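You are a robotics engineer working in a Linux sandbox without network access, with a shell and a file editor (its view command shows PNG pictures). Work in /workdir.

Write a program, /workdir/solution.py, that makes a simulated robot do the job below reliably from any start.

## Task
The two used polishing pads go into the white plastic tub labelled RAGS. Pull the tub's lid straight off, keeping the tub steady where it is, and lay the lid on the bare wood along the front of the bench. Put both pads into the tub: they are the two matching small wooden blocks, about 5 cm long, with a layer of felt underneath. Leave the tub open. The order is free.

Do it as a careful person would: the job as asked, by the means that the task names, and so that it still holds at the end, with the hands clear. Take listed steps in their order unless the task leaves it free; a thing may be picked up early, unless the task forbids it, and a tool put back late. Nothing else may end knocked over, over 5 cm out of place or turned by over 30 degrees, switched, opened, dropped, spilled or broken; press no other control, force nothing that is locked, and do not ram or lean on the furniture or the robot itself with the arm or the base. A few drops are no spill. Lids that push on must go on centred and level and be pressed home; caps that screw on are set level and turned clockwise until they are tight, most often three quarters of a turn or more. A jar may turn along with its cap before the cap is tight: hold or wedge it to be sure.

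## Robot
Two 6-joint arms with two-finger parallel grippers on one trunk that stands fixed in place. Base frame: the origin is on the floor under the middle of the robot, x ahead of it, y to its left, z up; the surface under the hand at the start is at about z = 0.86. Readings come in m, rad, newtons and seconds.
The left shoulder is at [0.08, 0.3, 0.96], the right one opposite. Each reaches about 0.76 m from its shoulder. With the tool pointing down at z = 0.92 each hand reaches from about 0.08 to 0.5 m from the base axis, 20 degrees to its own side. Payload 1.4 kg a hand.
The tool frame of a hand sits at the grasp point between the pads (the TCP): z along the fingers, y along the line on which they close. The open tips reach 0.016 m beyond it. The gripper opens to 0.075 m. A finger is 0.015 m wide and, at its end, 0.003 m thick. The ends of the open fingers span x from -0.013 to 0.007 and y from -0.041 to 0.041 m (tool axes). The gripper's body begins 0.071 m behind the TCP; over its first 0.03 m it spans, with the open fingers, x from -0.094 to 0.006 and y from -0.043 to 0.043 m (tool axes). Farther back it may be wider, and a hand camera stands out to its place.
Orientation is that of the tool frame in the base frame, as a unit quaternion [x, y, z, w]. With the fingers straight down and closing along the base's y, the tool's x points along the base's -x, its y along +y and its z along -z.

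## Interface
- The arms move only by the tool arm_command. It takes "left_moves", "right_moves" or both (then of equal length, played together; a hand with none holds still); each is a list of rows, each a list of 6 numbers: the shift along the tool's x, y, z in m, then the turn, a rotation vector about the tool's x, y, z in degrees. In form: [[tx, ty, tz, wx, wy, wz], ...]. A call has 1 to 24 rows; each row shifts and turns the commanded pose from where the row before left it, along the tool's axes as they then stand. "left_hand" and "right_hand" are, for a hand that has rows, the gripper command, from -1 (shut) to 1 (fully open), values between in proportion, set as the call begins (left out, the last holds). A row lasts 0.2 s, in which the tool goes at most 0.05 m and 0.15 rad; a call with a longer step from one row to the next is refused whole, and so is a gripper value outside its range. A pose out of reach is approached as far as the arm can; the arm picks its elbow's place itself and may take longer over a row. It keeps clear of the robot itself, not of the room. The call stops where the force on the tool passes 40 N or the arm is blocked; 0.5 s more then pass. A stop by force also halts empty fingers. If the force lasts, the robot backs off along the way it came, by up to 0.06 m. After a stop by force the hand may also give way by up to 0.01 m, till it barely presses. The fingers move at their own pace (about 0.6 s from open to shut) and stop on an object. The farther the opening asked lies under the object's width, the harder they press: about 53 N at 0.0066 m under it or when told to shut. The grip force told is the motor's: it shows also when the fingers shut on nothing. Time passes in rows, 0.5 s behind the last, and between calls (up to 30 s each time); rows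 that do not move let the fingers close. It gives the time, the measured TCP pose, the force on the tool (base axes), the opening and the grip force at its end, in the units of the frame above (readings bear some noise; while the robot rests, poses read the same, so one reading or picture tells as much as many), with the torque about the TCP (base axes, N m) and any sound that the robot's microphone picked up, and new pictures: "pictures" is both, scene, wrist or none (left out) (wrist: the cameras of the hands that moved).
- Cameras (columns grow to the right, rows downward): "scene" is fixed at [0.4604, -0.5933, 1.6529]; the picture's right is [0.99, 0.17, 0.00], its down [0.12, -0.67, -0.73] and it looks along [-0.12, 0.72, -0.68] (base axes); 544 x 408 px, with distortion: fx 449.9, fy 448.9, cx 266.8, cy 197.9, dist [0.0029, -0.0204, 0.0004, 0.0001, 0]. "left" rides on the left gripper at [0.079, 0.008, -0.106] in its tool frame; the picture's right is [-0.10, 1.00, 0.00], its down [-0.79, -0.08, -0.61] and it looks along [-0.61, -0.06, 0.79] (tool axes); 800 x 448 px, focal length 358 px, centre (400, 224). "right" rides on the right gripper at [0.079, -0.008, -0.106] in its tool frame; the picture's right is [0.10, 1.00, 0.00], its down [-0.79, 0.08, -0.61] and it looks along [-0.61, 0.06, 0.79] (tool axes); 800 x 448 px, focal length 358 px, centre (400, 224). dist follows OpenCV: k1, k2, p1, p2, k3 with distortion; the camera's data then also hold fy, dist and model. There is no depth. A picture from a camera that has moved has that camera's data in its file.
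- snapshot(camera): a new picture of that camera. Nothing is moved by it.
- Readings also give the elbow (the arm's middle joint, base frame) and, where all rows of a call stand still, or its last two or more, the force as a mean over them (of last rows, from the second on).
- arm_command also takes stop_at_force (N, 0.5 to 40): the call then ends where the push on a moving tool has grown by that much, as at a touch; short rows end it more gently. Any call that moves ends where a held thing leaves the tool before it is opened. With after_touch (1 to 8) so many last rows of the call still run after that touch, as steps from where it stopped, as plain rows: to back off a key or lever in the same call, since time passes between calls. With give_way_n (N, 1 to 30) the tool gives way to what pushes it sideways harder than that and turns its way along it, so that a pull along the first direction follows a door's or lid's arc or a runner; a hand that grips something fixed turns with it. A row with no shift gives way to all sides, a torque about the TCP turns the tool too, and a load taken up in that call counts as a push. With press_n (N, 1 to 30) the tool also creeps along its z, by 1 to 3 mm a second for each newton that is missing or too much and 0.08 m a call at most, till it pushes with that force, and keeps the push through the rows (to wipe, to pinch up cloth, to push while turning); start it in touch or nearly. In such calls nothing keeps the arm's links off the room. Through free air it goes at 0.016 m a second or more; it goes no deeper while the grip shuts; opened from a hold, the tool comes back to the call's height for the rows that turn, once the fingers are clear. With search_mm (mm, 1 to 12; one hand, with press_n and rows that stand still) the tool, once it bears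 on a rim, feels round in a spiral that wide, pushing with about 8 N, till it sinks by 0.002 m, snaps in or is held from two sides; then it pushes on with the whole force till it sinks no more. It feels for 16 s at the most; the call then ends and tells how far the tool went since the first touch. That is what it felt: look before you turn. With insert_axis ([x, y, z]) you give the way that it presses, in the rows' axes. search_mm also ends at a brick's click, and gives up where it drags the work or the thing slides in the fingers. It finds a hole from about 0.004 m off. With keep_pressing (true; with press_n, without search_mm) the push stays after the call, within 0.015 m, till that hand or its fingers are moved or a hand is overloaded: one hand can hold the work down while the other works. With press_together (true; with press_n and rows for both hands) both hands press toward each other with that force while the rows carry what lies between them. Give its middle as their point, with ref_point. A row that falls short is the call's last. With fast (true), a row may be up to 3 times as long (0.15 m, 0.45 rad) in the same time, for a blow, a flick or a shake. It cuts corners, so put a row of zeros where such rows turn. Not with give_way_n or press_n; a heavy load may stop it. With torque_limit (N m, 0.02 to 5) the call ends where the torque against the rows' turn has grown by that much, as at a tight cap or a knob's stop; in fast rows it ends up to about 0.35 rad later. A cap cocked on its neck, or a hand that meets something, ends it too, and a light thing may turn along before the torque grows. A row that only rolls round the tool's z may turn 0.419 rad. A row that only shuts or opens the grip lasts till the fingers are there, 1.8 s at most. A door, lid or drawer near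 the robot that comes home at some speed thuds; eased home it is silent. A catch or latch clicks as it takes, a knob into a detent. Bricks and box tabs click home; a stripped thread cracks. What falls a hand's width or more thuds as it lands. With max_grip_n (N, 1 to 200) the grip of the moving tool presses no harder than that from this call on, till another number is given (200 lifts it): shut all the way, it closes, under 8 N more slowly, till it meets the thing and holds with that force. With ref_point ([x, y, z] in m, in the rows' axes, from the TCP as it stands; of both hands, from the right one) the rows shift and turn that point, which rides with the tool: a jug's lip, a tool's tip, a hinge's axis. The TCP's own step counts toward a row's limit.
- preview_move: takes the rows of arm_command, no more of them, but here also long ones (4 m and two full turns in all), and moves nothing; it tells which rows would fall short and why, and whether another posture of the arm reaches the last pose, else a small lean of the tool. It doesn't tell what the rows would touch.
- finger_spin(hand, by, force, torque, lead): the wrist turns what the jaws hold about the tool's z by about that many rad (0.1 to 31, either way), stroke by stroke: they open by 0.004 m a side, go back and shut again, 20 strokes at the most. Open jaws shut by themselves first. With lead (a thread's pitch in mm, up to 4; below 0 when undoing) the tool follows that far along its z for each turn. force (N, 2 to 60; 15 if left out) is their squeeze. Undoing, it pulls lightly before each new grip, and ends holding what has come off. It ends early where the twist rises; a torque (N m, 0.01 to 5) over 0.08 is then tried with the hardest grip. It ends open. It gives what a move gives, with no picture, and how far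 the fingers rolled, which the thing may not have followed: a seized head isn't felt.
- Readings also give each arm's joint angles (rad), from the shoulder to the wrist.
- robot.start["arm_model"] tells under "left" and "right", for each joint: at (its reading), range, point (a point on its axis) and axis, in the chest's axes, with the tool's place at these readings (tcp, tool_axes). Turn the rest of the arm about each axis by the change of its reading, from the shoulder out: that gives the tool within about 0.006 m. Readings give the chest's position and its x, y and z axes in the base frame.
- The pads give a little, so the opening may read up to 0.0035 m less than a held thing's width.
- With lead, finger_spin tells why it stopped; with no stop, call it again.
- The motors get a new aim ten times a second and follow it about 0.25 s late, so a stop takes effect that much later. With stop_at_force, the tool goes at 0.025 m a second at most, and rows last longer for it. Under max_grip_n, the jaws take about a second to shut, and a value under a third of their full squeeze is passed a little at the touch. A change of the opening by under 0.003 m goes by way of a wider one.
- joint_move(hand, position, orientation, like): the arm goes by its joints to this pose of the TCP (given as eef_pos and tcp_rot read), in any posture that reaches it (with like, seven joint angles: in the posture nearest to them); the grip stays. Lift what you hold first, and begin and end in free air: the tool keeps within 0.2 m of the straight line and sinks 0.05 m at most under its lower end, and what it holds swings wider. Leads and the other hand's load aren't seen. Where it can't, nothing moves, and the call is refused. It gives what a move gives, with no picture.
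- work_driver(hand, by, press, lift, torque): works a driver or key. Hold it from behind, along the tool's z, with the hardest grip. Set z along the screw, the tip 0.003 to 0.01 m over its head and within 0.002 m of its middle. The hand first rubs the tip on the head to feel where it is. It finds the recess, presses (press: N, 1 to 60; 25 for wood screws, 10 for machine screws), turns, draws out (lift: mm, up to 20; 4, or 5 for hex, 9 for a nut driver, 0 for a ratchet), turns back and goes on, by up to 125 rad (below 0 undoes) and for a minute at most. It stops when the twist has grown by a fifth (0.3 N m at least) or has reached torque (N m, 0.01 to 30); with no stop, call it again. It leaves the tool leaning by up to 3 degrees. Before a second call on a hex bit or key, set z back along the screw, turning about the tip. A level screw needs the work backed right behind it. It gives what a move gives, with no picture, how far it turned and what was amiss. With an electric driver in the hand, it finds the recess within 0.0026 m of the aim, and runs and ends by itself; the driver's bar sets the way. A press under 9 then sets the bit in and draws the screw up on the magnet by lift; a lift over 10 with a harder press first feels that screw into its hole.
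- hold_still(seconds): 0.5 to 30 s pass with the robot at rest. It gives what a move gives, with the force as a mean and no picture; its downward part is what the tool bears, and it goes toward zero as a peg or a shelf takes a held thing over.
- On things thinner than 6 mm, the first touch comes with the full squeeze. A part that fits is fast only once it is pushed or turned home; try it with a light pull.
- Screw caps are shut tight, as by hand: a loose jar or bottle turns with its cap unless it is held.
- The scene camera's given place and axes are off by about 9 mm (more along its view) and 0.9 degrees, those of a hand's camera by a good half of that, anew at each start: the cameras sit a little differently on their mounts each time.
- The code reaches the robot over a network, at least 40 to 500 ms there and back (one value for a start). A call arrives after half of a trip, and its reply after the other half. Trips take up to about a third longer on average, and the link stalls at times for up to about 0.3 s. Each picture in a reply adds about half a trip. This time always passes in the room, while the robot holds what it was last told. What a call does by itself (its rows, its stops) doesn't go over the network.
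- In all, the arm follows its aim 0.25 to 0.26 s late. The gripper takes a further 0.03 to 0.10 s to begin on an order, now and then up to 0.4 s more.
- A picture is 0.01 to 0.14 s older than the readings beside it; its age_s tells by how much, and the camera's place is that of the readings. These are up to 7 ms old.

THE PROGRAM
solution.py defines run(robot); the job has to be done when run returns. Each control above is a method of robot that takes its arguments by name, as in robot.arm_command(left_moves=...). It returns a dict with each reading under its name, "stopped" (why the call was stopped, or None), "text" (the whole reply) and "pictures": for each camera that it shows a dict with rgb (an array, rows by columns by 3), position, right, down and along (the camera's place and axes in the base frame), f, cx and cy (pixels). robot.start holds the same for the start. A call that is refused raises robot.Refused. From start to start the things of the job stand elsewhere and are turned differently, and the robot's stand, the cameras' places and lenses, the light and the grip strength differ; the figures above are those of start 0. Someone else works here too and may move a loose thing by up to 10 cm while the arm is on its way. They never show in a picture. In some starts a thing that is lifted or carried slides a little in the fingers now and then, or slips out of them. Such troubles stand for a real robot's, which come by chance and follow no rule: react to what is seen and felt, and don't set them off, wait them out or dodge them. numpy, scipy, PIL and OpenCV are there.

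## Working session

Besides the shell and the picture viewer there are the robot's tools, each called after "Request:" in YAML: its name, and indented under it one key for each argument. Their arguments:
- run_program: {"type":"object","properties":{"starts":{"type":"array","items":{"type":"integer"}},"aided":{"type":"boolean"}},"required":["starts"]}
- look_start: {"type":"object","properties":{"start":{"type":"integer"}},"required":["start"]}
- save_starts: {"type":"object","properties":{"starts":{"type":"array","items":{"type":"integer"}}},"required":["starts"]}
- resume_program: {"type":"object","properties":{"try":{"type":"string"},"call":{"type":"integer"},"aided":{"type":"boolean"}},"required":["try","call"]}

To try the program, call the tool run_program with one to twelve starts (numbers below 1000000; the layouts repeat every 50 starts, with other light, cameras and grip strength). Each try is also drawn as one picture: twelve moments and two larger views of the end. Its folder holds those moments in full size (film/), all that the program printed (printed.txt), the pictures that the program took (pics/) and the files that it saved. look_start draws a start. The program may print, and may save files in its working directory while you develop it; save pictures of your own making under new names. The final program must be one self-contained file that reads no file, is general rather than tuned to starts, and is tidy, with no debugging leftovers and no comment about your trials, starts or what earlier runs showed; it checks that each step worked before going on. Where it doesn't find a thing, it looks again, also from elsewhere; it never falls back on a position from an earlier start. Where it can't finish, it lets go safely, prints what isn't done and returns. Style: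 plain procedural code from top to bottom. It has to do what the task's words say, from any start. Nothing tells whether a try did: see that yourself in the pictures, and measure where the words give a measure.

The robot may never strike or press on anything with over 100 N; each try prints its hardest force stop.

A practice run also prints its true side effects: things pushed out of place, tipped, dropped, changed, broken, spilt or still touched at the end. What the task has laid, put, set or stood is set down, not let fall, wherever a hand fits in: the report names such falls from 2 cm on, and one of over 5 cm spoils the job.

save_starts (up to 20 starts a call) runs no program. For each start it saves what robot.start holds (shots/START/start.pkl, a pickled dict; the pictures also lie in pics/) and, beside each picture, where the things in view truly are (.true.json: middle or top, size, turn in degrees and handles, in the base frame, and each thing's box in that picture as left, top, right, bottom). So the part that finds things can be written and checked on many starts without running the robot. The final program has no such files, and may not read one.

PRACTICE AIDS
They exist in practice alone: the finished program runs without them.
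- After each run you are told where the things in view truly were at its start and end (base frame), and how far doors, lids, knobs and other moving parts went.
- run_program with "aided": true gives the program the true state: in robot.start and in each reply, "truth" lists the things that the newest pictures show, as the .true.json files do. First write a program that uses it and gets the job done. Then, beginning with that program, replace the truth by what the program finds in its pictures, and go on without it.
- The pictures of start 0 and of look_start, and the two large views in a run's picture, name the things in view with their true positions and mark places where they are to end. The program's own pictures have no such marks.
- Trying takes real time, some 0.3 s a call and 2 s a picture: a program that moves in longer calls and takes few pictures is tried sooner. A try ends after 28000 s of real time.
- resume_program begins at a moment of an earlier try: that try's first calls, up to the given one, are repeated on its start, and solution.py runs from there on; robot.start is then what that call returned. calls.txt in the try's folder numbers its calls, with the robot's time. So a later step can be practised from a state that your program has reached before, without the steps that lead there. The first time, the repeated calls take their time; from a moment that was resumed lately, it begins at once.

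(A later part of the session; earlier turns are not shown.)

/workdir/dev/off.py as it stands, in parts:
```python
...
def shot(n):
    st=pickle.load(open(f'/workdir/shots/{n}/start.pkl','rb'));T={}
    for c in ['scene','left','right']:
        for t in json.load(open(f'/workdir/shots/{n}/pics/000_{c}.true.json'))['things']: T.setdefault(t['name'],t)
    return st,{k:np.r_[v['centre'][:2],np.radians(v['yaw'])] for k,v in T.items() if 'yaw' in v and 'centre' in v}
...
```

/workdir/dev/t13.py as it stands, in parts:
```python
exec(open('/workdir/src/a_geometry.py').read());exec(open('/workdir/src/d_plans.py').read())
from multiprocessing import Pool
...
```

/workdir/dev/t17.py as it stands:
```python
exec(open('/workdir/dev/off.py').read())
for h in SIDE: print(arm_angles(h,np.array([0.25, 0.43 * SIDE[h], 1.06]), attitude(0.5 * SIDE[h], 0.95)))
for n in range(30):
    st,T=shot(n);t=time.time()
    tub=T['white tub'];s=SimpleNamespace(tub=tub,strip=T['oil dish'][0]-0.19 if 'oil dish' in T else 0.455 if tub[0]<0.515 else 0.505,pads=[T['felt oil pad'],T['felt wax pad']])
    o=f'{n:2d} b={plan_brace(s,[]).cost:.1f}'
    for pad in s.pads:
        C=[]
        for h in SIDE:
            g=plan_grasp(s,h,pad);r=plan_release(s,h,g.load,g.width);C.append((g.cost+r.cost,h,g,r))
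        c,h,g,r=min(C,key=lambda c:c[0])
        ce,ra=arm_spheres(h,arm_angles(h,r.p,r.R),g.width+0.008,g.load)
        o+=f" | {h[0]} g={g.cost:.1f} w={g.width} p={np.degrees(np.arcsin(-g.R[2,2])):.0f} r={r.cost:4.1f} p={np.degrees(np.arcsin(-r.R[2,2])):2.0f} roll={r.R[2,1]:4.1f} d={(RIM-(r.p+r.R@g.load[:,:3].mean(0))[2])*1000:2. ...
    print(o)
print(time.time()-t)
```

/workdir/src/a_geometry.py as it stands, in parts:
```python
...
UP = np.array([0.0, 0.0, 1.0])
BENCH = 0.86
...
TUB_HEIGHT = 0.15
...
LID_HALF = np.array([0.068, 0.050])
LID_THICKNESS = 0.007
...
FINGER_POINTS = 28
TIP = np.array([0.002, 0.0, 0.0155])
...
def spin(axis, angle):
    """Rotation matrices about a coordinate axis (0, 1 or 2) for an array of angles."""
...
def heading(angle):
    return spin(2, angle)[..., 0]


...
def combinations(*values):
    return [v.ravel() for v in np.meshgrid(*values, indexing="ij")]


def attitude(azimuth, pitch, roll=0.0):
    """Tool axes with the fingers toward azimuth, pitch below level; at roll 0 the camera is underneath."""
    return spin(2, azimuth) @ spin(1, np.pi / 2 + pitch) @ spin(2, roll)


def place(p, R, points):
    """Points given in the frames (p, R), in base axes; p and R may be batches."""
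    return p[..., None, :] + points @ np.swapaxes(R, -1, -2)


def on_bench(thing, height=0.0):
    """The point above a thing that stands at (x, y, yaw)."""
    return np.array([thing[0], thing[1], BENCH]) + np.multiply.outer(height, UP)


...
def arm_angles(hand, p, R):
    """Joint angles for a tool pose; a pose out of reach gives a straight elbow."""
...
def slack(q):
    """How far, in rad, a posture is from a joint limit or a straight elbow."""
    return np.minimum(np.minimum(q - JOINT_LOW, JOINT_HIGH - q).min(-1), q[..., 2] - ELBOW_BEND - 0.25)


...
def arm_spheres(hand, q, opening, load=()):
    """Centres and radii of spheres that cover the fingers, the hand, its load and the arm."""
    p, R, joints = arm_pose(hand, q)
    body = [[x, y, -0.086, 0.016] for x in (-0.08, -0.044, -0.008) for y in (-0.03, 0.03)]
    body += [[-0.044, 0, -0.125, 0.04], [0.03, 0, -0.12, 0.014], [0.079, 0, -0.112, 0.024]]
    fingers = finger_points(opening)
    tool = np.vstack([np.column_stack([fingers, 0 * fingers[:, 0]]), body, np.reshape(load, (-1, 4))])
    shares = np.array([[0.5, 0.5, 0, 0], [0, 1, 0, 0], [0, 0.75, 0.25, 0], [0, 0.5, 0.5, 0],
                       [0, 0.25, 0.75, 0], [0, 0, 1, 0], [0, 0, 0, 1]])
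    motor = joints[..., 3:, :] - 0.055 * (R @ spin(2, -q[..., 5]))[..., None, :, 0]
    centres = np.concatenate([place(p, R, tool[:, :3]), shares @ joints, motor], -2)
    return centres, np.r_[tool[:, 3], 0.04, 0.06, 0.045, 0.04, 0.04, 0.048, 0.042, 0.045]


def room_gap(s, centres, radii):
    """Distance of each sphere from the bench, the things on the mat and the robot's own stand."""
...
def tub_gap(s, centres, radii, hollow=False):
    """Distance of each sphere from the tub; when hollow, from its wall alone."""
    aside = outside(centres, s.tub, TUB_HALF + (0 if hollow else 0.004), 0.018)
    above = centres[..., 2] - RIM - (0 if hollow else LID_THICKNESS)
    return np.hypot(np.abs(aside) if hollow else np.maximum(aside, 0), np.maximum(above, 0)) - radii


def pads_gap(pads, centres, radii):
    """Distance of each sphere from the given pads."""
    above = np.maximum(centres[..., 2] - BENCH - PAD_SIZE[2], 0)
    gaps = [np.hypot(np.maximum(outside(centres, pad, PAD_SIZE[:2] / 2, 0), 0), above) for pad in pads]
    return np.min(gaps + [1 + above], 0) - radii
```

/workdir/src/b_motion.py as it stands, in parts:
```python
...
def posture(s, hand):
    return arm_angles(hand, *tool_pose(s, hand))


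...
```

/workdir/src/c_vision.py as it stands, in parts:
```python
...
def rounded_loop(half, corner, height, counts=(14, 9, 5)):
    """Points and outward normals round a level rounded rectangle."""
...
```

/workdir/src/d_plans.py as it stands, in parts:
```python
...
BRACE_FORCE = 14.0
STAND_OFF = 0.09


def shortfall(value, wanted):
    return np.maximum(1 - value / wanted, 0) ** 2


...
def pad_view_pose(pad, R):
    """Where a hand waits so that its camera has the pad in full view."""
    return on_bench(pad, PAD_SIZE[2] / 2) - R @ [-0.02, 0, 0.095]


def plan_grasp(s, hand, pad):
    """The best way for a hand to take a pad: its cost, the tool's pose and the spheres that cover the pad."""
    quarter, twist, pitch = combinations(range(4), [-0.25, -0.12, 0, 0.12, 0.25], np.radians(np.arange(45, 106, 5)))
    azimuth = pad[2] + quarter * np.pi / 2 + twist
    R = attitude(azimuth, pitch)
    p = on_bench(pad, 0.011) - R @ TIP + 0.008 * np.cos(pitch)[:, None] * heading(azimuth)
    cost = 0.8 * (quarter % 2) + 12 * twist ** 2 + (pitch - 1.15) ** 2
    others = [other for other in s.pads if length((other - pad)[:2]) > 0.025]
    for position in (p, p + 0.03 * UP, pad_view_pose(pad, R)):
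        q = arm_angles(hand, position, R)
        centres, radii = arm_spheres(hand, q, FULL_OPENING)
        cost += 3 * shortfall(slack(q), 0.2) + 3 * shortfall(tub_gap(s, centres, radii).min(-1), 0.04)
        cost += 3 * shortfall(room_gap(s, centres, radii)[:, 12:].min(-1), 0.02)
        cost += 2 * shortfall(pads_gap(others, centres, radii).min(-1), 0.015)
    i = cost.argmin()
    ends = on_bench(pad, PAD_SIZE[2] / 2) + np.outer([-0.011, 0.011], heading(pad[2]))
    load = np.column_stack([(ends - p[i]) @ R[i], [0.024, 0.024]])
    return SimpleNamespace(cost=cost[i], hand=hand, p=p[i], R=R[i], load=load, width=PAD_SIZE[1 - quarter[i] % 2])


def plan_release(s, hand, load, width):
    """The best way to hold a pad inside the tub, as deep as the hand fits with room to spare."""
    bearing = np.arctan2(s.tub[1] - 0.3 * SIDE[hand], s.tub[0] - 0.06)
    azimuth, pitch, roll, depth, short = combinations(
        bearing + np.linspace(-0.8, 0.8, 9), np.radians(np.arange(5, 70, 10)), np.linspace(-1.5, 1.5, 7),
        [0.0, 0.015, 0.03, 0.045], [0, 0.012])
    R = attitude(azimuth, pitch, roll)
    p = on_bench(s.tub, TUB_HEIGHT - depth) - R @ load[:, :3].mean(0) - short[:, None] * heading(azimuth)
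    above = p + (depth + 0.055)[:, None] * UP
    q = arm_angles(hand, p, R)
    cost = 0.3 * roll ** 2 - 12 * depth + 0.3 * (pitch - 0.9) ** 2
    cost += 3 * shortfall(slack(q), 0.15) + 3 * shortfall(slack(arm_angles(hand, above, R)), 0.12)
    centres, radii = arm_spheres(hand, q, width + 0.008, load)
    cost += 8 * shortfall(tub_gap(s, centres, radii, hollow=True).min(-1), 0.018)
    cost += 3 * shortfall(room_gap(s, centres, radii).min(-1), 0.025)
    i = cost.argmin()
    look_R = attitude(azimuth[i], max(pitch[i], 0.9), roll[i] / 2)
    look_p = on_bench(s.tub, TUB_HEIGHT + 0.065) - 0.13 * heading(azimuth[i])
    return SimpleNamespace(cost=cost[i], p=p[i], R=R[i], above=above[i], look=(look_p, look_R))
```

```bash
cd /workdir/src; python3 - <<'E'
s=open('a_geometry.py').read()
s=s.replace("[0.079, 0, -0.112, 0.024]","[0.079, 0, -0.112, 0.02]").replace("ELBOW_BEND - 0.25)","ELBOW_BEND - 0.2)")
open('a_geometry.py','w').write(s)
s=open('d_plans.py').read()
s=s.replace("""    quarter, twist, pitch = combinations(range(4), [-0.25, -0.12, 0, 0.12, 0.25], np.radians(np.arange(45, 106, 5)))
""","""    quarter, twist, pitch, short = combinations(
        range(4), np.linspace(-0.48, 0.48, 9), np.radians(np.arange(37, 106, 4)), [0, 0.012])
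""")
s=s.replace("""    p = on_bench(pad, 0.011) - R @ TIP + 0.008 * np.cos(pitch)[:, None] * heading(azimuth)
    cost = 0.8 * (quarter % 2) + 12 * twist ** 2 + (pitch - 1.15) ** 2
""","""    p = on_bench(pad, 0.011) - R @ TIP + (0.008 * np.cos(pitch) - short)[:, None] * heading(azimuth)
    cost = quarter % 2 * (0.8 + 100 * short) + 60 * short + 12 * twist ** 2 + (pitch - 1.15) ** 2
""")
s=s.replace("(p, p + 0.03 * UP, pad_view_pose(pad, R))","(p, pad_view_pose(pad, R))").replace("cost += 3 * shortfall(slack(q), 0.2) + 3 * shortfall(tub_gap","cost += 4 * shortfall(slack(q), 0.2) + 3 * shortfall(tub_gap")
s=s.replace("[0.0, 0.015, 0.03, 0.045], [0, 0.012])","[-0.008, 0.002, 0.015, 0.03, 0.045], [0, 0.012])").replace("np.radians(np.arange(5, 70, 10))","np.radians(np.arange(12, 70, 8))")
s=s.replace("""    look_R = attitude(azimuth[i], max(pitch[i], 0.9), roll[i] / 2)
    look_p = on_bench(s.tub, TUB_HEIGHT + 0.065) - 0.13 * heading(azimuth[i])
    return SimpleNamespace(cost=cost[i], p=p[i], R=R[i], above=above[i], look=(look_p, look_R))
""","""    return SimpleNamespace(cost=cost[i], p=p[i], R=R[i], above=above[i], look=tub_view_pose(s, hand, azimuth[i]))
""")
s=s.replace("def plan_release(",'''def tub_view_pose(s, hand, azimuth):
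    """A pose short of the tub from which the hand's camera sees the rim and the walls."""
    back, pitch, swing = combinations([0.13, 0.15, 0.17, 0.2], [0.65, 0.8, 0.95], [-0.3, 0, 0.3])
    R = attitude(azimuth + swing, pitch)
    p = on_bench(s.tub, TUB_HEIGHT + 0.055) - back[:, None] * heading(azimuth + swing)
    i = (4 * shortfall(slack(arm_angles(hand, p, R)), 0.2) + 5 * back - 2 * pitch + swing ** 2).argmin()
    return p[i], R[i]


def plan_release(''')
s+='''

def lid_spheres(lid, p, R):
    """Spheres, in tool axes, that cover a lid at (x, y, yaw) on the tub when the tool holds it at this pose."""
    grid = np.column_stack(combinations(*np.outer(LID_HALF - 0.008, [-1, -0.5, 0, 0.5, 1]), 0))
    points = place(on_bench(lid, TUB_HEIGHT + LID_THICKNESS / 2), spin(2, lid[2]), grid)
    return np.column_stack([(points - p) @ R, np.full(len(points), 0.008)])


def lay_poses(spots, level, half, shift):
    """Tool poses for laying the lid at spots (x, y, azimuth): its far edge down, its near edge down, the finger out.

    level is the tool's attitude when the lid is level and points along x; half is its half length that way.
    """
    ahead, left = heading(spots[..., 2]), heading(spots[..., 2] + np.pi / 2)
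    far_edge = np.concatenate([spots[..., :2], 0 * spots[..., 2:] + BENCH], -1) + half * ahead + shift * left
    span = 2 * half - DEEP_BITE
    poses = []
    for pitch, back, height in ((0.5, span * np.cos(0.5), span * np.sin(0.5) + 0.006),
                                (0.5, 2 * half - 0.018, 0.014), (0.7, 2 * half + 0.008, 0.013)):
        R = spin(2, spots[..., 2]) @ spin(1, pitch) @ level
        poses.append((far_edge - back * ahead + height * UP - R @ TIP, R))
    return poses


def plan_lay(s, hand, level, face, shift):
    """The nearest free place on the bare wood at which the hand can lay the lid: (x, y, azimuth)."""
    half = np.roll(LID_HALF, face)
    spots = np.column_stack(combinations(s.strip + np.array([-0.015, 0, 0.015]), np.arange(-0.6, 0.56, 0.02),
                                         np.linspace(-1.6, 1.6, 17)))
    outline = rounded_loop(half, 0.022, 0, (3, 3, 1))[0]
    footprint = place(np.column_stack([spots[:, :2], np.full(len(spots), BENCH)]), spin(2, spots[:, 2]), outline)
    cost = 3 * np.abs(spots[:, 1] - s.tub[1]) + 15 * np.abs(footprint[..., 0] - s.strip).max(1)
    cost += 10 * shortfall(pads_gap(s.pads, footprint, 0).min(1), 0.07)
    cost += 10 * shortfall(tub_gap(s, footprint, 0).min(1), 0.07)
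    cost += 10 * not_bare(s, footprint + 0.3 * (footprint - footprint.mean(1, keepdims=True))).mean(1)
    for p, R in lay_poses(spots, level, half[0], shift):
        q = arm_angles(hand, p, R)
        centres, radii = arm_spheres(hand, q, FORK_OPENING)
        cost += 4 * shortfall(slack(q), 0.25) + 5 * shortfall(tub_gap(s, centres, radii).min(-1), 0.06)
        cost += 5 * shortfall(pads_gap(s.pads, centres, radii).min(-1), 0.04)
        cost += 3 * shortfall(room_gap(s, centres, radii)[:, FINGER_POINTS:].min(-1), 0.015)
    return spots[cost.argmin()]
'''
s=s.replace("STAND_OFF = 0.09\n","STAND_OFF = 0.09\nDEEP_BITE = 0.02\nFORK_OPENING = 0.026\n")
open('d_plans.py','w').write(s)
E
OMP_NUM_THREADS=1 python3 /workdir/dev/t17.py | sed -n '3p;7p;9p;13p;17p;23p;31p'
cat > /workdir/dev/t18.py <<'E'
exec(open('/workdir/dev/off.py').read())
for n in range(30):
    st,T=shot(n);s=SimpleNamespace(reading=st,tub=T['white tub'])
    ce,ra=arm_spheres('left',posture(s,'left'),0.075)
    print(n,st['left_eef_pos'],st['right_eef_pos'],round(tub_gap(s,ce,ra).min(),3),end=' | ' if n%2==0 else '\n')
E
python3 /workdir/dev/t18.py
```

```text
 0 b=0.1 | r g=0.0 w=0.032 p=65 r= 0.2 p=20 roll= 0.0 d=-8 gap=16 lk=0.18 | l g=0.0 w=0.032 p=65 r=-0.0 p=44 roll= 0.0 d= 2 gap=18 lk=0.39
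 4 b=2.2 | r g=0.0 w=0.032 p=65 r= 0.3 p=20 roll= 0.0 d=-8 gap=16 lk=0.24 | l g=0.0 w=0.032 p=65 r=-0.1 p=44 roll= 0.0 d=15 gap=17 lk=0.39
 6 b=0.1 | r g=1.3 w=0.032 p=41 r=-0.0 p=44 roll= 0.0 d= 2 gap=20 lk=0.43 | r g=0.1 w=0.032 p=49 r=-0.0 p=44 roll= 0.0 d= 2 gap=20 lk=0.43
10 b=0.2 | l g=1.3 w=0.052 p=41 r=-0.2 p=52 roll= 0.0 d=30 gap=16 lk=0.46 | r g=0.0 w=0.032 p=65 r= 0.6 p=12 roll= 0.0 d=-8 gap=14 lk=0.29
14 b=0.1 | r g=3.4 w=0.032 p=41 r= 0.2 p=20 roll= 0.0 d=-8 gap=17 lk=0.23 | r g=0.0 w=0.032 p=65 r= 0.2 p=20 roll= 0.0 d=-8 gap=18 lk=0.23
20 b=0.2 | r g=0.9 w=0.052 p=49 r= 0.2 p=28 roll= 0.0 d=-8 gap=17 lk=0.42 | r g=0.0 w=0.032 p=65 r= 0.0 p=28 roll= 0.0 d= 2 gap=18 lk=0.29
28 b=0.6 | r g=0.8 w=0.052 p=65 r= 0.1 p=28 roll= 0.0 d=-8 gap=19 lk=0.32 | r g=0.0 w=0.032 p=65 r= 0.0 p=28 roll= 0.0 d= 2 gap=18 lk=0.32
0 [0.3968, 0.2992, 0.8867] [0.3947, -0.2996, 0.8858] 0.01 | 1 [0.3992, 0.2996, 0.8861] [0.398, -0.3022, 0.8853] 0.116
2 [0.3987, 0.303, 0.8871] [0.3953, -0.2999, 0.8857] 0.126 | 3 [0.3976, 0.3027, 0.8867] [0.3973, -0.3001, 0.8854] 0.167
4 [0.3986, 0.3034, 0.8866] [0.3982, -0.3021, 0.8853] 0.013 | 5 [0.3978, 0.3014, 0.886] [0.3989, -0.3033, 0.885] 0.061
6 [0.3974, 0.2982, 0.886] [0.397, -0.3028, 0.8847] 0.264 | 7 [0.3949, 0.2998, 0.8903] [0.3979, -0.303, 0.8848] 0.068
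8 [0.3977, 0.3028, 0.8855] [0.3969, -0.3026, 0.8849] 0.066 | 9 [0.3976, 0.297, 0.8863] [0.3978, -0.2987, 0.8853] 0.091
10 [0.3086, 0.3001, 0.885] [0.3942, -0.3031, 0.8852] 0.032 | 11 [0.3967, 0.3005, 0.8856] [0.3977, -0.3024, 0.8849] 0.028
12 [0.3971, 0.2975, 0.8864] [0.3978, -0.301, 0.8857] 0.04 | 13 [0.3975, 0.2977, 0.8867] [0.3996, -0.3008, 0.8858] 0.131
14 [0.3987, 0.3003, 0.8848] [0.3977, -0.3011, 0.8836] 0.147 | 15 [0.3977, 0.2982, 0.885] [0.3029, -0.2978, 0.8845] 0.168
16 [0.3997, 0.2984, 0.8866] [0.3984, -0.2976, 0.8853] 0.133 | 17 [0.3063, 0.2983, 0.8859] [0.3988, -0.3033, 0.8855] 0.008
18 [0.3982, 0.3017, 0.8856] [0.3057, -0.3024, 0.8842] 0.084 | 19 [0.3967, 0.3002, 0.885] [0.3988, -0.2982, 0.8847] 0.213
20 [0.398, 0.2996, 0.8864] [0.3985, -0.3032, 0.8852] 0.092 | 21 [0.3979, 0.3002, 0.8858] [0.3974, -0.3015, 0.8848] 0.208
22 [0.3086, 0.3004, 0.8866] [0.3979, -0.2996, 0.8856] 0.026 | 23 [0.399, 0.3009, 0.8861] [0.3935, -0.2984, 0.8849] 0.124
24 [0.3941, 0.3033, 0.8896] [0.3988, -0.3024, 0.8854] 0.034 | 25 [0.3962, 0.2969, 0.8866] [0.3988, -0.2981, 0.8858] 0.171
26 [0.3942, 0.2995, 0.8868] [0.3983, -0.2976, 0.8856] 0.049 | 27 [0.3974, 0.2991, 0.886] [0.3978, -0.3032, 0.885] 0.121
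28 [0.3978, 0.3002, 0.8858] [0.3975, -0.3029, 0.885] 0.102 | 29 [0.398, 0.3004, 0.8849] [0.3057, -0.3005, 0.8844] 0.037
```

```bash
cd /workdir; ls; ls src dev; cat src/a_geometry.py src/b_motion.py
```

```text
dev
m.png
m0.png
m1.png
pics
runs
shots
solution.py
src
start0
tab.py
dev:
e1.py
e10.py
e11.py
e12.py
e13.py
e14.py
e15.py
e16.py
e17.py
e18.py
e19.py
e2.py
e20.py
e21.py
e3.py
e4.py
e5.py
e6.py
e7.py
e8.py
e9.py
ex.py
fit.py
geo.py
kin.py
lib.py
mk.sh
mont.py
mv.py
off.py
t1.py
t10.py
t11.py
t12.py
t13.py
t14.py
t15.py
t16.py
t17.py
t18.py
t2.py
t3.py
t4.py
t5.py
t6.py
t7.py
t8.py
t9.py
vis.py

src:
a_geometry.py
b_motion.py
c_vision.py
d_plans.py
"""Open the RAGS tub, lay its lid on the bare wood and put the two polishing pads into it.

The tub is wider than a gripper opens, so both hands steady it by pressing on opposite walls.
One of them eases the lid up from under its brim, pinches it and lifts it straight off.
"""
from types import SimpleNamespace

import cv2
import numpy as np
from scipy.spatial.transform import Rotation

UP = np.array([0.0, 0.0, 1.0])
BENCH = 0.86
STRIP_DEPTH = 0.24
TUB_HALF = np.array([0.064, 0.047])
TUB_HEIGHT = 0.15
RIM = BENCH + TUB_HEIGHT
LID_HALF = np.array([0.068, 0.050])
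LID_THICKNESS = 0.007
PAD_SIZE = np.array([0.052, 0.032, 0.028])

SIDE = {"left": 1, "right": -1}
OTHER = {"left": "right", "right": "left"}
FULL_OPENING = 0.075
FINGER_POINTS = 28
TIP = np.array([0.002, 0.0, 0.0155])
WRIST_TO_TCP = np.array([0.044, 0.0, 0.1663])
LINKS = np.array([0.264, 0.2523, 0.074])
ELBOW_BEND = 0.2404
JOINT_LOW = np.array([-2.5, -1.536, 0.035, -1.536, -1.536, -2.06])
JOINT_HIGH = np.array([2.5, 2.06, 3.05, 1.536, 1.536, 2.06])
JOINT_STIFFNESS = np.array([80.0, 80.0, 80.0, 10.0, 10.0, 10.0])
JOINT_TORQUE = np.array([12.0, 12.0, 12.0, 1.9, 2.3, 2.0])
JOINT_STICTION = np.array([0.003, 0.009, 0.0045, 0.003, 0.004, 0.004])


class Setback(Exception):
    """A step did not work out; the message says what was seen or felt."""


# ---------------------------------------------------------------- geometry


def spin(axis, angle):
    """Rotation matrices about a coordinate axis (0, 1 or 2) for an array of angles."""
    angle = np.asarray(angle, float)
    i, j = (axis + 1) % 3, (axis + 2) % 3
    R = np.zeros(angle.shape + (3, 3))
    R[..., axis, axis] = 1
    R[..., i, i] = R[..., j, j] = np.cos(angle)
    R[..., j, i] = np.sin(angle)
    R[..., i, j] = -np.sin(angle)
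    return R


def turn(vector):
    return Rotation.from_rotvec(vector).as_matrix()


def turn_vector(R):
    return Rotation.from_matrix(R).as_rotvec()


def heading(angle):
    return spin(2, angle)[..., 0]


def wrap(angle, period=2 * np.pi):
    return (angle + period / 2) % period - period / 2


def length(v):
    return np.linalg.norm(v, axis=-1)


def combinations(*values):
    return [v.ravel() for v in np.meshgrid(*values, indexing="ij")]


def attitude(azimuth, pitch, roll=0.0):
    """Tool axes with the fingers toward azimuth, pitch below level; at roll 0 the camera is underneath."""
    return spin(2, azimuth) @ spin(1, np.pi / 2 + pitch) @ spin(2, roll)


def place(p, R, points):
    """Points given in the frames (p, R), in base axes; p and R may be batches."""
    return p[..., None, :] + points @ np.swapaxes(R, -1, -2)


def on_bench(thing, height=0.0):
    """The point above a thing that stands at (x, y, yaw)."""
    return np.array([thing[0], thing[1], BENCH]) + np.multiply.outer(height, UP)


def outside(points, thing, half, corner):
    """Signed distance, seen from above, to a rounded rectangle at (x, y, yaw)."""
    d = np.abs((points - on_bench(thing)) @ spin(2, thing[2])[:, :2]) - half + corner
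    return length(np.maximum(d, 0)) + np.minimum(d.max(-1), 0) - corner


# ---------------------------------------------------------------- arm model


def arm_pose(hand, q):
    """TCP position, tool axes and the places of shoulder, elbow and both wrist joints."""
    base = spin(2, q[..., 0])
    pitch = np.cumsum(q[..., 1:4], -1) - [0, ELBOW_BEND, 0]
    links = np.stack([np.sin(pitch), 0 * pitch, np.cos(pitch)], -1) * LINKS[:, None]
    joints = np.concatenate([0 * links[..., :1, :], np.cumsum(links, -2)], -2) + [0.02, 0, 0]
    joints = place(np.array([0.06, 0.3 * SIDE[hand], 0.96]), base, joints)
    R = base @ spin(1, pitch[..., 2]) @ spin(0, q[..., 4]) @ spin(2, q[..., 5])
    return joints[..., 3, :] + R @ WRIST_TO_TCP, R, joints


def arm_angles(hand, p, R):
    """Joint angles for a tool pose; a pose out of reach gives a straight elbow."""
    wrist = p - R @ WRIST_TO_TCP - [0.06, 0.3 * SIDE[hand], 0.96]
    azimuth = np.arctan2(wrist[..., 1], wrist[..., 0])
    M = spin(2, -azimuth) @ R
    pitch = np.arctan2(M[..., 0, 2], M[..., 2, 2]) % (2 * np.pi)
    r = length(wrist[..., :2]) - 0.02 - LINKS[2] * np.sin(pitch)
    z = wrist[..., 2] - LINKS[2] * np.cos(pitch)
    a, b = LINKS[:2]
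    bend = np.arccos(np.clip((r * r + z * z - a * a - b * b) / (2 * a * b), -1, 1))
    shoulder = np.arctan2(r, z) - np.arctan2(b * np.sin(bend), a + b * np.cos(bend))
    elbow = bend + ELBOW_BEND
    swing = -np.arcsin(np.clip(M[..., 1, 2], -1, 1))
    roll = np.arctan2(M[..., 1, 0], M[..., 1, 1])
    return np.stack([azimuth, shoulder, elbow, pitch - shoulder - elbow, swing, roll], -1)


def slack(q):
    """How far, in rad, a posture is from a joint limit or a straight elbow."""
    return np.minimum(np.minimum(q - JOINT_LOW, JOINT_HIGH - q).min(-1), q[..., 2] - ELBOW_BEND - 0.2)


def joint_torques(hand, q, force):
    """The joint torques with which the fingertips exert a force."""
    p, R, joints = arm_pose(hand, q)
    side = spin(2, q[..., 0])[..., 1]
    swing = (R @ spin(2, -q[..., 5]))[..., 0]
    axes = np.stack([0 * side + UP, side, side, side, swing, R[..., 2]], -2)
    pivots = joints[..., [0, 0, 1, 2, 3, 3], :]
    pivots[..., 0, :] = [0.06, 0.3 * SIDE[hand], 0.96]
    levers = (p + R @ TIP)[..., None, :] - pivots
    return (np.cross(axes, levers) * np.asarray(force)[..., None, :]).sum(-1)


def finger_points(opening):
    """Points along the edges of both fingers, tip first, in tool axes."""
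    back = np.array([0.0, 0.012, 0.024, 0.036, 0.052, 0.07, 0.086])
    thickness = np.interp(back, [0, 0.028, 0.051, 0.086], [0.003, 0.007, 0.016, 0.027])
    flare = np.interp(back, [0, 0.015, 0.037, 0.086], [-0.004, -0.017, -0.031, -0.09])
    edges = [(0 * back + 0.008, thickness), (flare, thickness / 2)]
    points = np.array([np.column_stack([x, s * (opening / 2 + y), TIP[2] - back]) for x, y in edges for s in (1, -1)])
    return points.transpose(1, 0, 2).reshape(-1, 3)


def arm_spheres(hand, q, opening, load=()):
    """Centres and radii of spheres that cover the fingers, the hand, its load and the arm."""
    p, R, joints = arm_pose(hand, q)
    body = [[x, y, -0.086, 0.016] for x in (-0.08, -0.044, -0.008) for y in (-0.03, 0.03)]
    body += [[-0.044, 0, -0.125, 0.04], [0.03, 0, -0.12, 0.014], [0.079, 0, -0.112, 0.02]]
    fingers = finger_points(opening)
    tool = np.vstack([np.column_stack([fingers, 0 * fingers[:, 0]]), body, np.reshape(load, (-1, 4))])
    shares = np.array([[0.5, 0.5, 0, 0], [0, 1, 0, 0], [0, 0.75, 0.25, 0], [0, 0.5, 0.5, 0],
                       [0, 0.25, 0.75, 0], [0, 0, 1, 0], [0, 0, 0, 1]])
    motor = joints[..., 3:, :] - 0.055 * (R @ spin(2, -q[..., 5]))[..., None, :, 0]
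    centres = np.concatenate([place(p, R, tool[:, :3]), shares @ joints, motor], -2)
    return centres, np.r_[tool[:, 3], 0.04, 0.06, 0.045, 0.04, 0.04, 0.048, 0.042, 0.045]


def room_gap(s, centres, radii):
    """Distance of each sphere from the bench, the things on the mat and the robot's own stand."""
    x, y, z = np.moveaxis(centres, -1, 0)
    mat = s.strip + STRIP_DEPTH / 2
    gaps = [z - BENCH,
            np.hypot(np.maximum(mat + 0.02 - x, 0), np.maximum(z - BENCH - 0.035, 0)),
            np.hypot(np.maximum(mat + 0.11 - x, 0), np.maximum(z - BENCH - 0.11, 0)),
            np.hypot(x, y) - 0.06]
    return np.min(gaps, 0) - radii


def tub_gap(s, centres, radii, hollow=False):
    """Distance of each sphere from the tub; when hollow, from its wall alone."""
    aside = outside(centres, s.tub, TUB_HALF + (0 if hollow else 0.004), 0.018)
    above = centres[..., 2] - RIM - (0 if hollow else LID_THICKNESS)
    return np.hypot(np.abs(aside) if hollow else np.maximum(aside, 0), np.maximum(above, 0)) - radii


def pads_gap(pads, centres, radii):
    """Distance of each sphere from the given pads."""
    above = np.maximum(centres[..., 2] - BENCH - PAD_SIZE[2], 0)
    gaps = [np.hypot(np.maximum(outside(centres, pad, PAD_SIZE[:2] / 2, 0), 0), above) for pad in pads]
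    return np.min(gaps + [1 + above], 0) - radii


# ---------------------------------------------------------------- moving


def tool_pose(s, hand):
    return np.array(s.reading[hand + "_eef_pos"]), Rotation.from_quat(s.reading[hand + "_tcp_rot"]).as_matrix()


def posture(s, hand):
    return arm_angles(hand, *tool_pose(s, hand))


def opening_of(s, hand):
    return s.reading[hand + "_gripper_width"]


def true_pose(s, hand):
    """The tool's pose, corrected by what the hand's camera last saw."""
    p, R = tool_pose(s, hand)
    return p + s.error[hand][0], s.error[hand][1] @ R


def as_read(s, hand, p, R):
    """What the readings show when the tool truly is at this pose."""
    return p - s.error[hand][0], s.error[hand][1].T @ R


def play(s, paths, rest=1, openings=None):
    """Command each hand through its poses, one a row; a stop is a setback."""
    rows = {}
    for hand, (p, R) in paths.items():
        p, R = np.vstack([s.aim[hand][0], p]), np.concatenate([[s.aim[hand][1]], R])
        back = np.swapaxes(R[:-1], 1, 2)
        shifts = (back @ np.diff(p, axis=0)[..., None])[..., 0]
        rows[hand] = np.hstack([shifts, np.degrees(turn_vector(back @ R[1:]))]).tolist() + [[0.0] * 6] * rest
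    grips = {hand + "_hand": 2 * opening / FULL_OPENING - 1 for hand, opening in (openings or {}).items()}
    for first in range(0, max(map(len, rows.values())), 24):
        try:
            s.reading = s.robot.arm_command(**{hand + "_moves": r[first:first + 24] for hand, r in rows.items()}, **grips)
            trouble = s.reading["stopped"] or ("out of reach" in s.reading["text"] and "a pose was out of reach")
            s.heard += str(s.reading.get("heard") or "")
        except s.robot.Refused as refusal:
            trouble = f"a move was refused: {refusal}"
        if trouble:
            s.aim.update({hand: tool_pose(s, hand) for hand in paths})
            raise Setback(trouble)
    s.aim.update({hand: (p[-1], R[-1]) for hand, (p, R) in paths.items()})


def glide(s, goals, step=0.01, **options):
    """Take the commands of the hands in straight lines to their goals, given as the readings show them."""
    turns = {hand: turn_vector(s.aim[hand][1].T @ R) for hand, (p, R) in goals.items()}
    rows = max(max(length(p - s.aim[hand][0]) / step, length(turns[hand]) / 0.08) for hand, (p, R) in goals.items())
    shares = np.linspace(0, 1, int(rows) + 2)[1:, None]
    play(s, {hand: (s.aim[hand][0] + shares * (p - s.aim[hand][0]), s.aim[hand][1] @ turn(shares * turns[hand]))
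             for hand, (p, R) in goals.items()}, **options)


def shift_hand(s, hand, vector, step=0.01, **options):
    glide(s, {hand: (s.aim[hand][0] + vector, s.aim[hand][1])}, step, **options)


def set_grip(s, hand, opening, rest=3):
    shift_hand(s, hand, np.zeros(3), rest=rest, openings={hand: opening})


def settle(s, goals, step=0.008, tries=3, near=0.0012):
    """Bring the hands to true poses, leading each joint's command by what its friction holds back."""
    for _ in range(tries):
        aims = {}
        for hand, pose in goals.items():
            p, R = as_read(s, hand, *pose)
            here, axes = tool_pose(s, hand)
            if length(p - here) > near or length(turn_vector(axes.T @ R)) > 0.02:
                wanted, now = arm_angles(hand, p, R), posture(s, hand)
                lag = np.clip(arm_angles(hand, *s.aim[hand]) - now, -3 * JOINT_STICTION, 3 * JOINT_STICTION)
                way = np.sign(wanted - now)
                lead = np.where(np.abs(wanted - now) < 0.001, lag, way * np.maximum(JOINT_STICTION, lag * way))
                aims[hand] = arm_pose(hand, wanted + lead)[:2]
        if not aims:
            return
        glide(s, aims, step)


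def press(s, rests, forces, rows=8):
    """Command the hands so far past the postures in which they rest that they push with these forces."""
    paths = {}
    for hand, q in rests.items():
        loaded = q + joint_torques(hand, q, forces[hand]) / JOINT_STIFFNESS
        paths[hand] = arm_pose(hand, np.linspace(arm_angles(hand, *s.aim[hand]), loaded, rows + 1)[1:])[:2]
    play(s, paths)


def clearance(s, hand, q):
    """How much of the room that it needs an arm has in these postures: 1 or more is enough."""
    centres, radii = arm_spheres(hand, q, opening_of(s, hand), s.load[hand])
    centres = centres + s.error[hand][0]
    others, other_radii = arm_spheres(OTHER[hand], posture(s, OTHER[hand]), opening_of(s, OTHER[hand]))
    near = slice(FINGER_POINTS - 4, None)
    between = length(centres[..., ::2, None, :] - others[near]) - radii[::2, None] - other_radii[near]
    gaps = [room_gap(s, centres, radii).min(-1) / 0.035, pads_gap(s.pads, centres, radii).min(-1) / 0.03,
            between.min((-1, -2)) / 0.04, slack(q) / 0.1]
    if s.tub is not None:
        gaps.append(tub_gap(s, centres, radii).min(-1) / 0.055)
    return np.min(gaps, 0)


def route(s, hand, first, last):
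    """The shortest chain of postures from first to last that keeps as clear as its ends allow."""
    needed = np.minimum(clearance(s, hand, np.array([first, last])) - 0.05, 1)
    shares = np.linspace(0, 1, 25)
    wanted = np.minimum(np.minimum(needed[0] + 3 * shares, needed[1] + 3 * (1 - shares)), 1)
    spread = np.array([0.3, 0.35, 0.35, 0.4, 0.3, 0.3])
    nudges = np.random.default_rng(0).normal(size=(300, 6)) * spread * np.linspace(0, 1.6, 300)[:, None]
    best = -np.inf, None
    for middle in (first + last) / 2 + nudges:
        chain = np.vstack([np.linspace(first, middle, 13)[:-1], np.linspace(middle, last, 13)])
        spare = (clearance(s, hand, chain) - wanted).min()
        if spare > best[0]:
            best = spare, middle
        if spare >= 0:
            break
    if best[0] < -0.5:
        raise Setback(f"the {hand} arm has no clear way to its goal")
    return [first, best[1], last]


def joint_path(hand, chain, step):
    """Tool poses along a chain of postures, evenly paced and at most step apart."""
    dense = np.vstack([np.linspace(a, b, 60) for a, b in zip(chain, chain[1:])])
    p, R, _ = arm_pose(hand, dense)
    turning = np.maximum(length(turn_vector(np.swapaxes(R[:-1], 1, 2) @ R[1:])), np.abs(np.diff(dense, axis=0)).max(1))
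    pace = np.r_[0, np.cumsum(np.maximum(length(np.diff(p, axis=0)) / step, turning / 0.12))]
    marks = np.linspace(0, pace[-1], int(pace[-1]) + 2)[1:]
    return arm_pose(hand, np.column_stack([np.interp(marks, pace, angles) for angles in dense.T]))[:2]


def travel(s, hand, p, R, step=0.035, **options):
    """Move a hand through free air to a true pose."""
    chain = route(s, hand, arm_angles(hand, *s.aim[hand]), arm_angles(hand, *as_read(s, hand, p, R)))
    play(s, {hand: joint_path(hand, chain, step)}, **options)
    here = tool_pose(s, hand)
    if length(here[0] - s.aim[hand][0]) > 0.03:
        s.aim[hand] = here
        raise Setback(f"the {hand} hand did not get to where it was sent")


def park(s, hand):
    """Draw a hand back from the bench, out of the scene camera's way."""
    s.error[hand] = np.zeros(3), np.eye(3)
    travel(s, hand, np.array([0.25, 0.43 * SIDE[hand], 1.06]), attitude(0.5 * SIDE[hand], 0.95))
```

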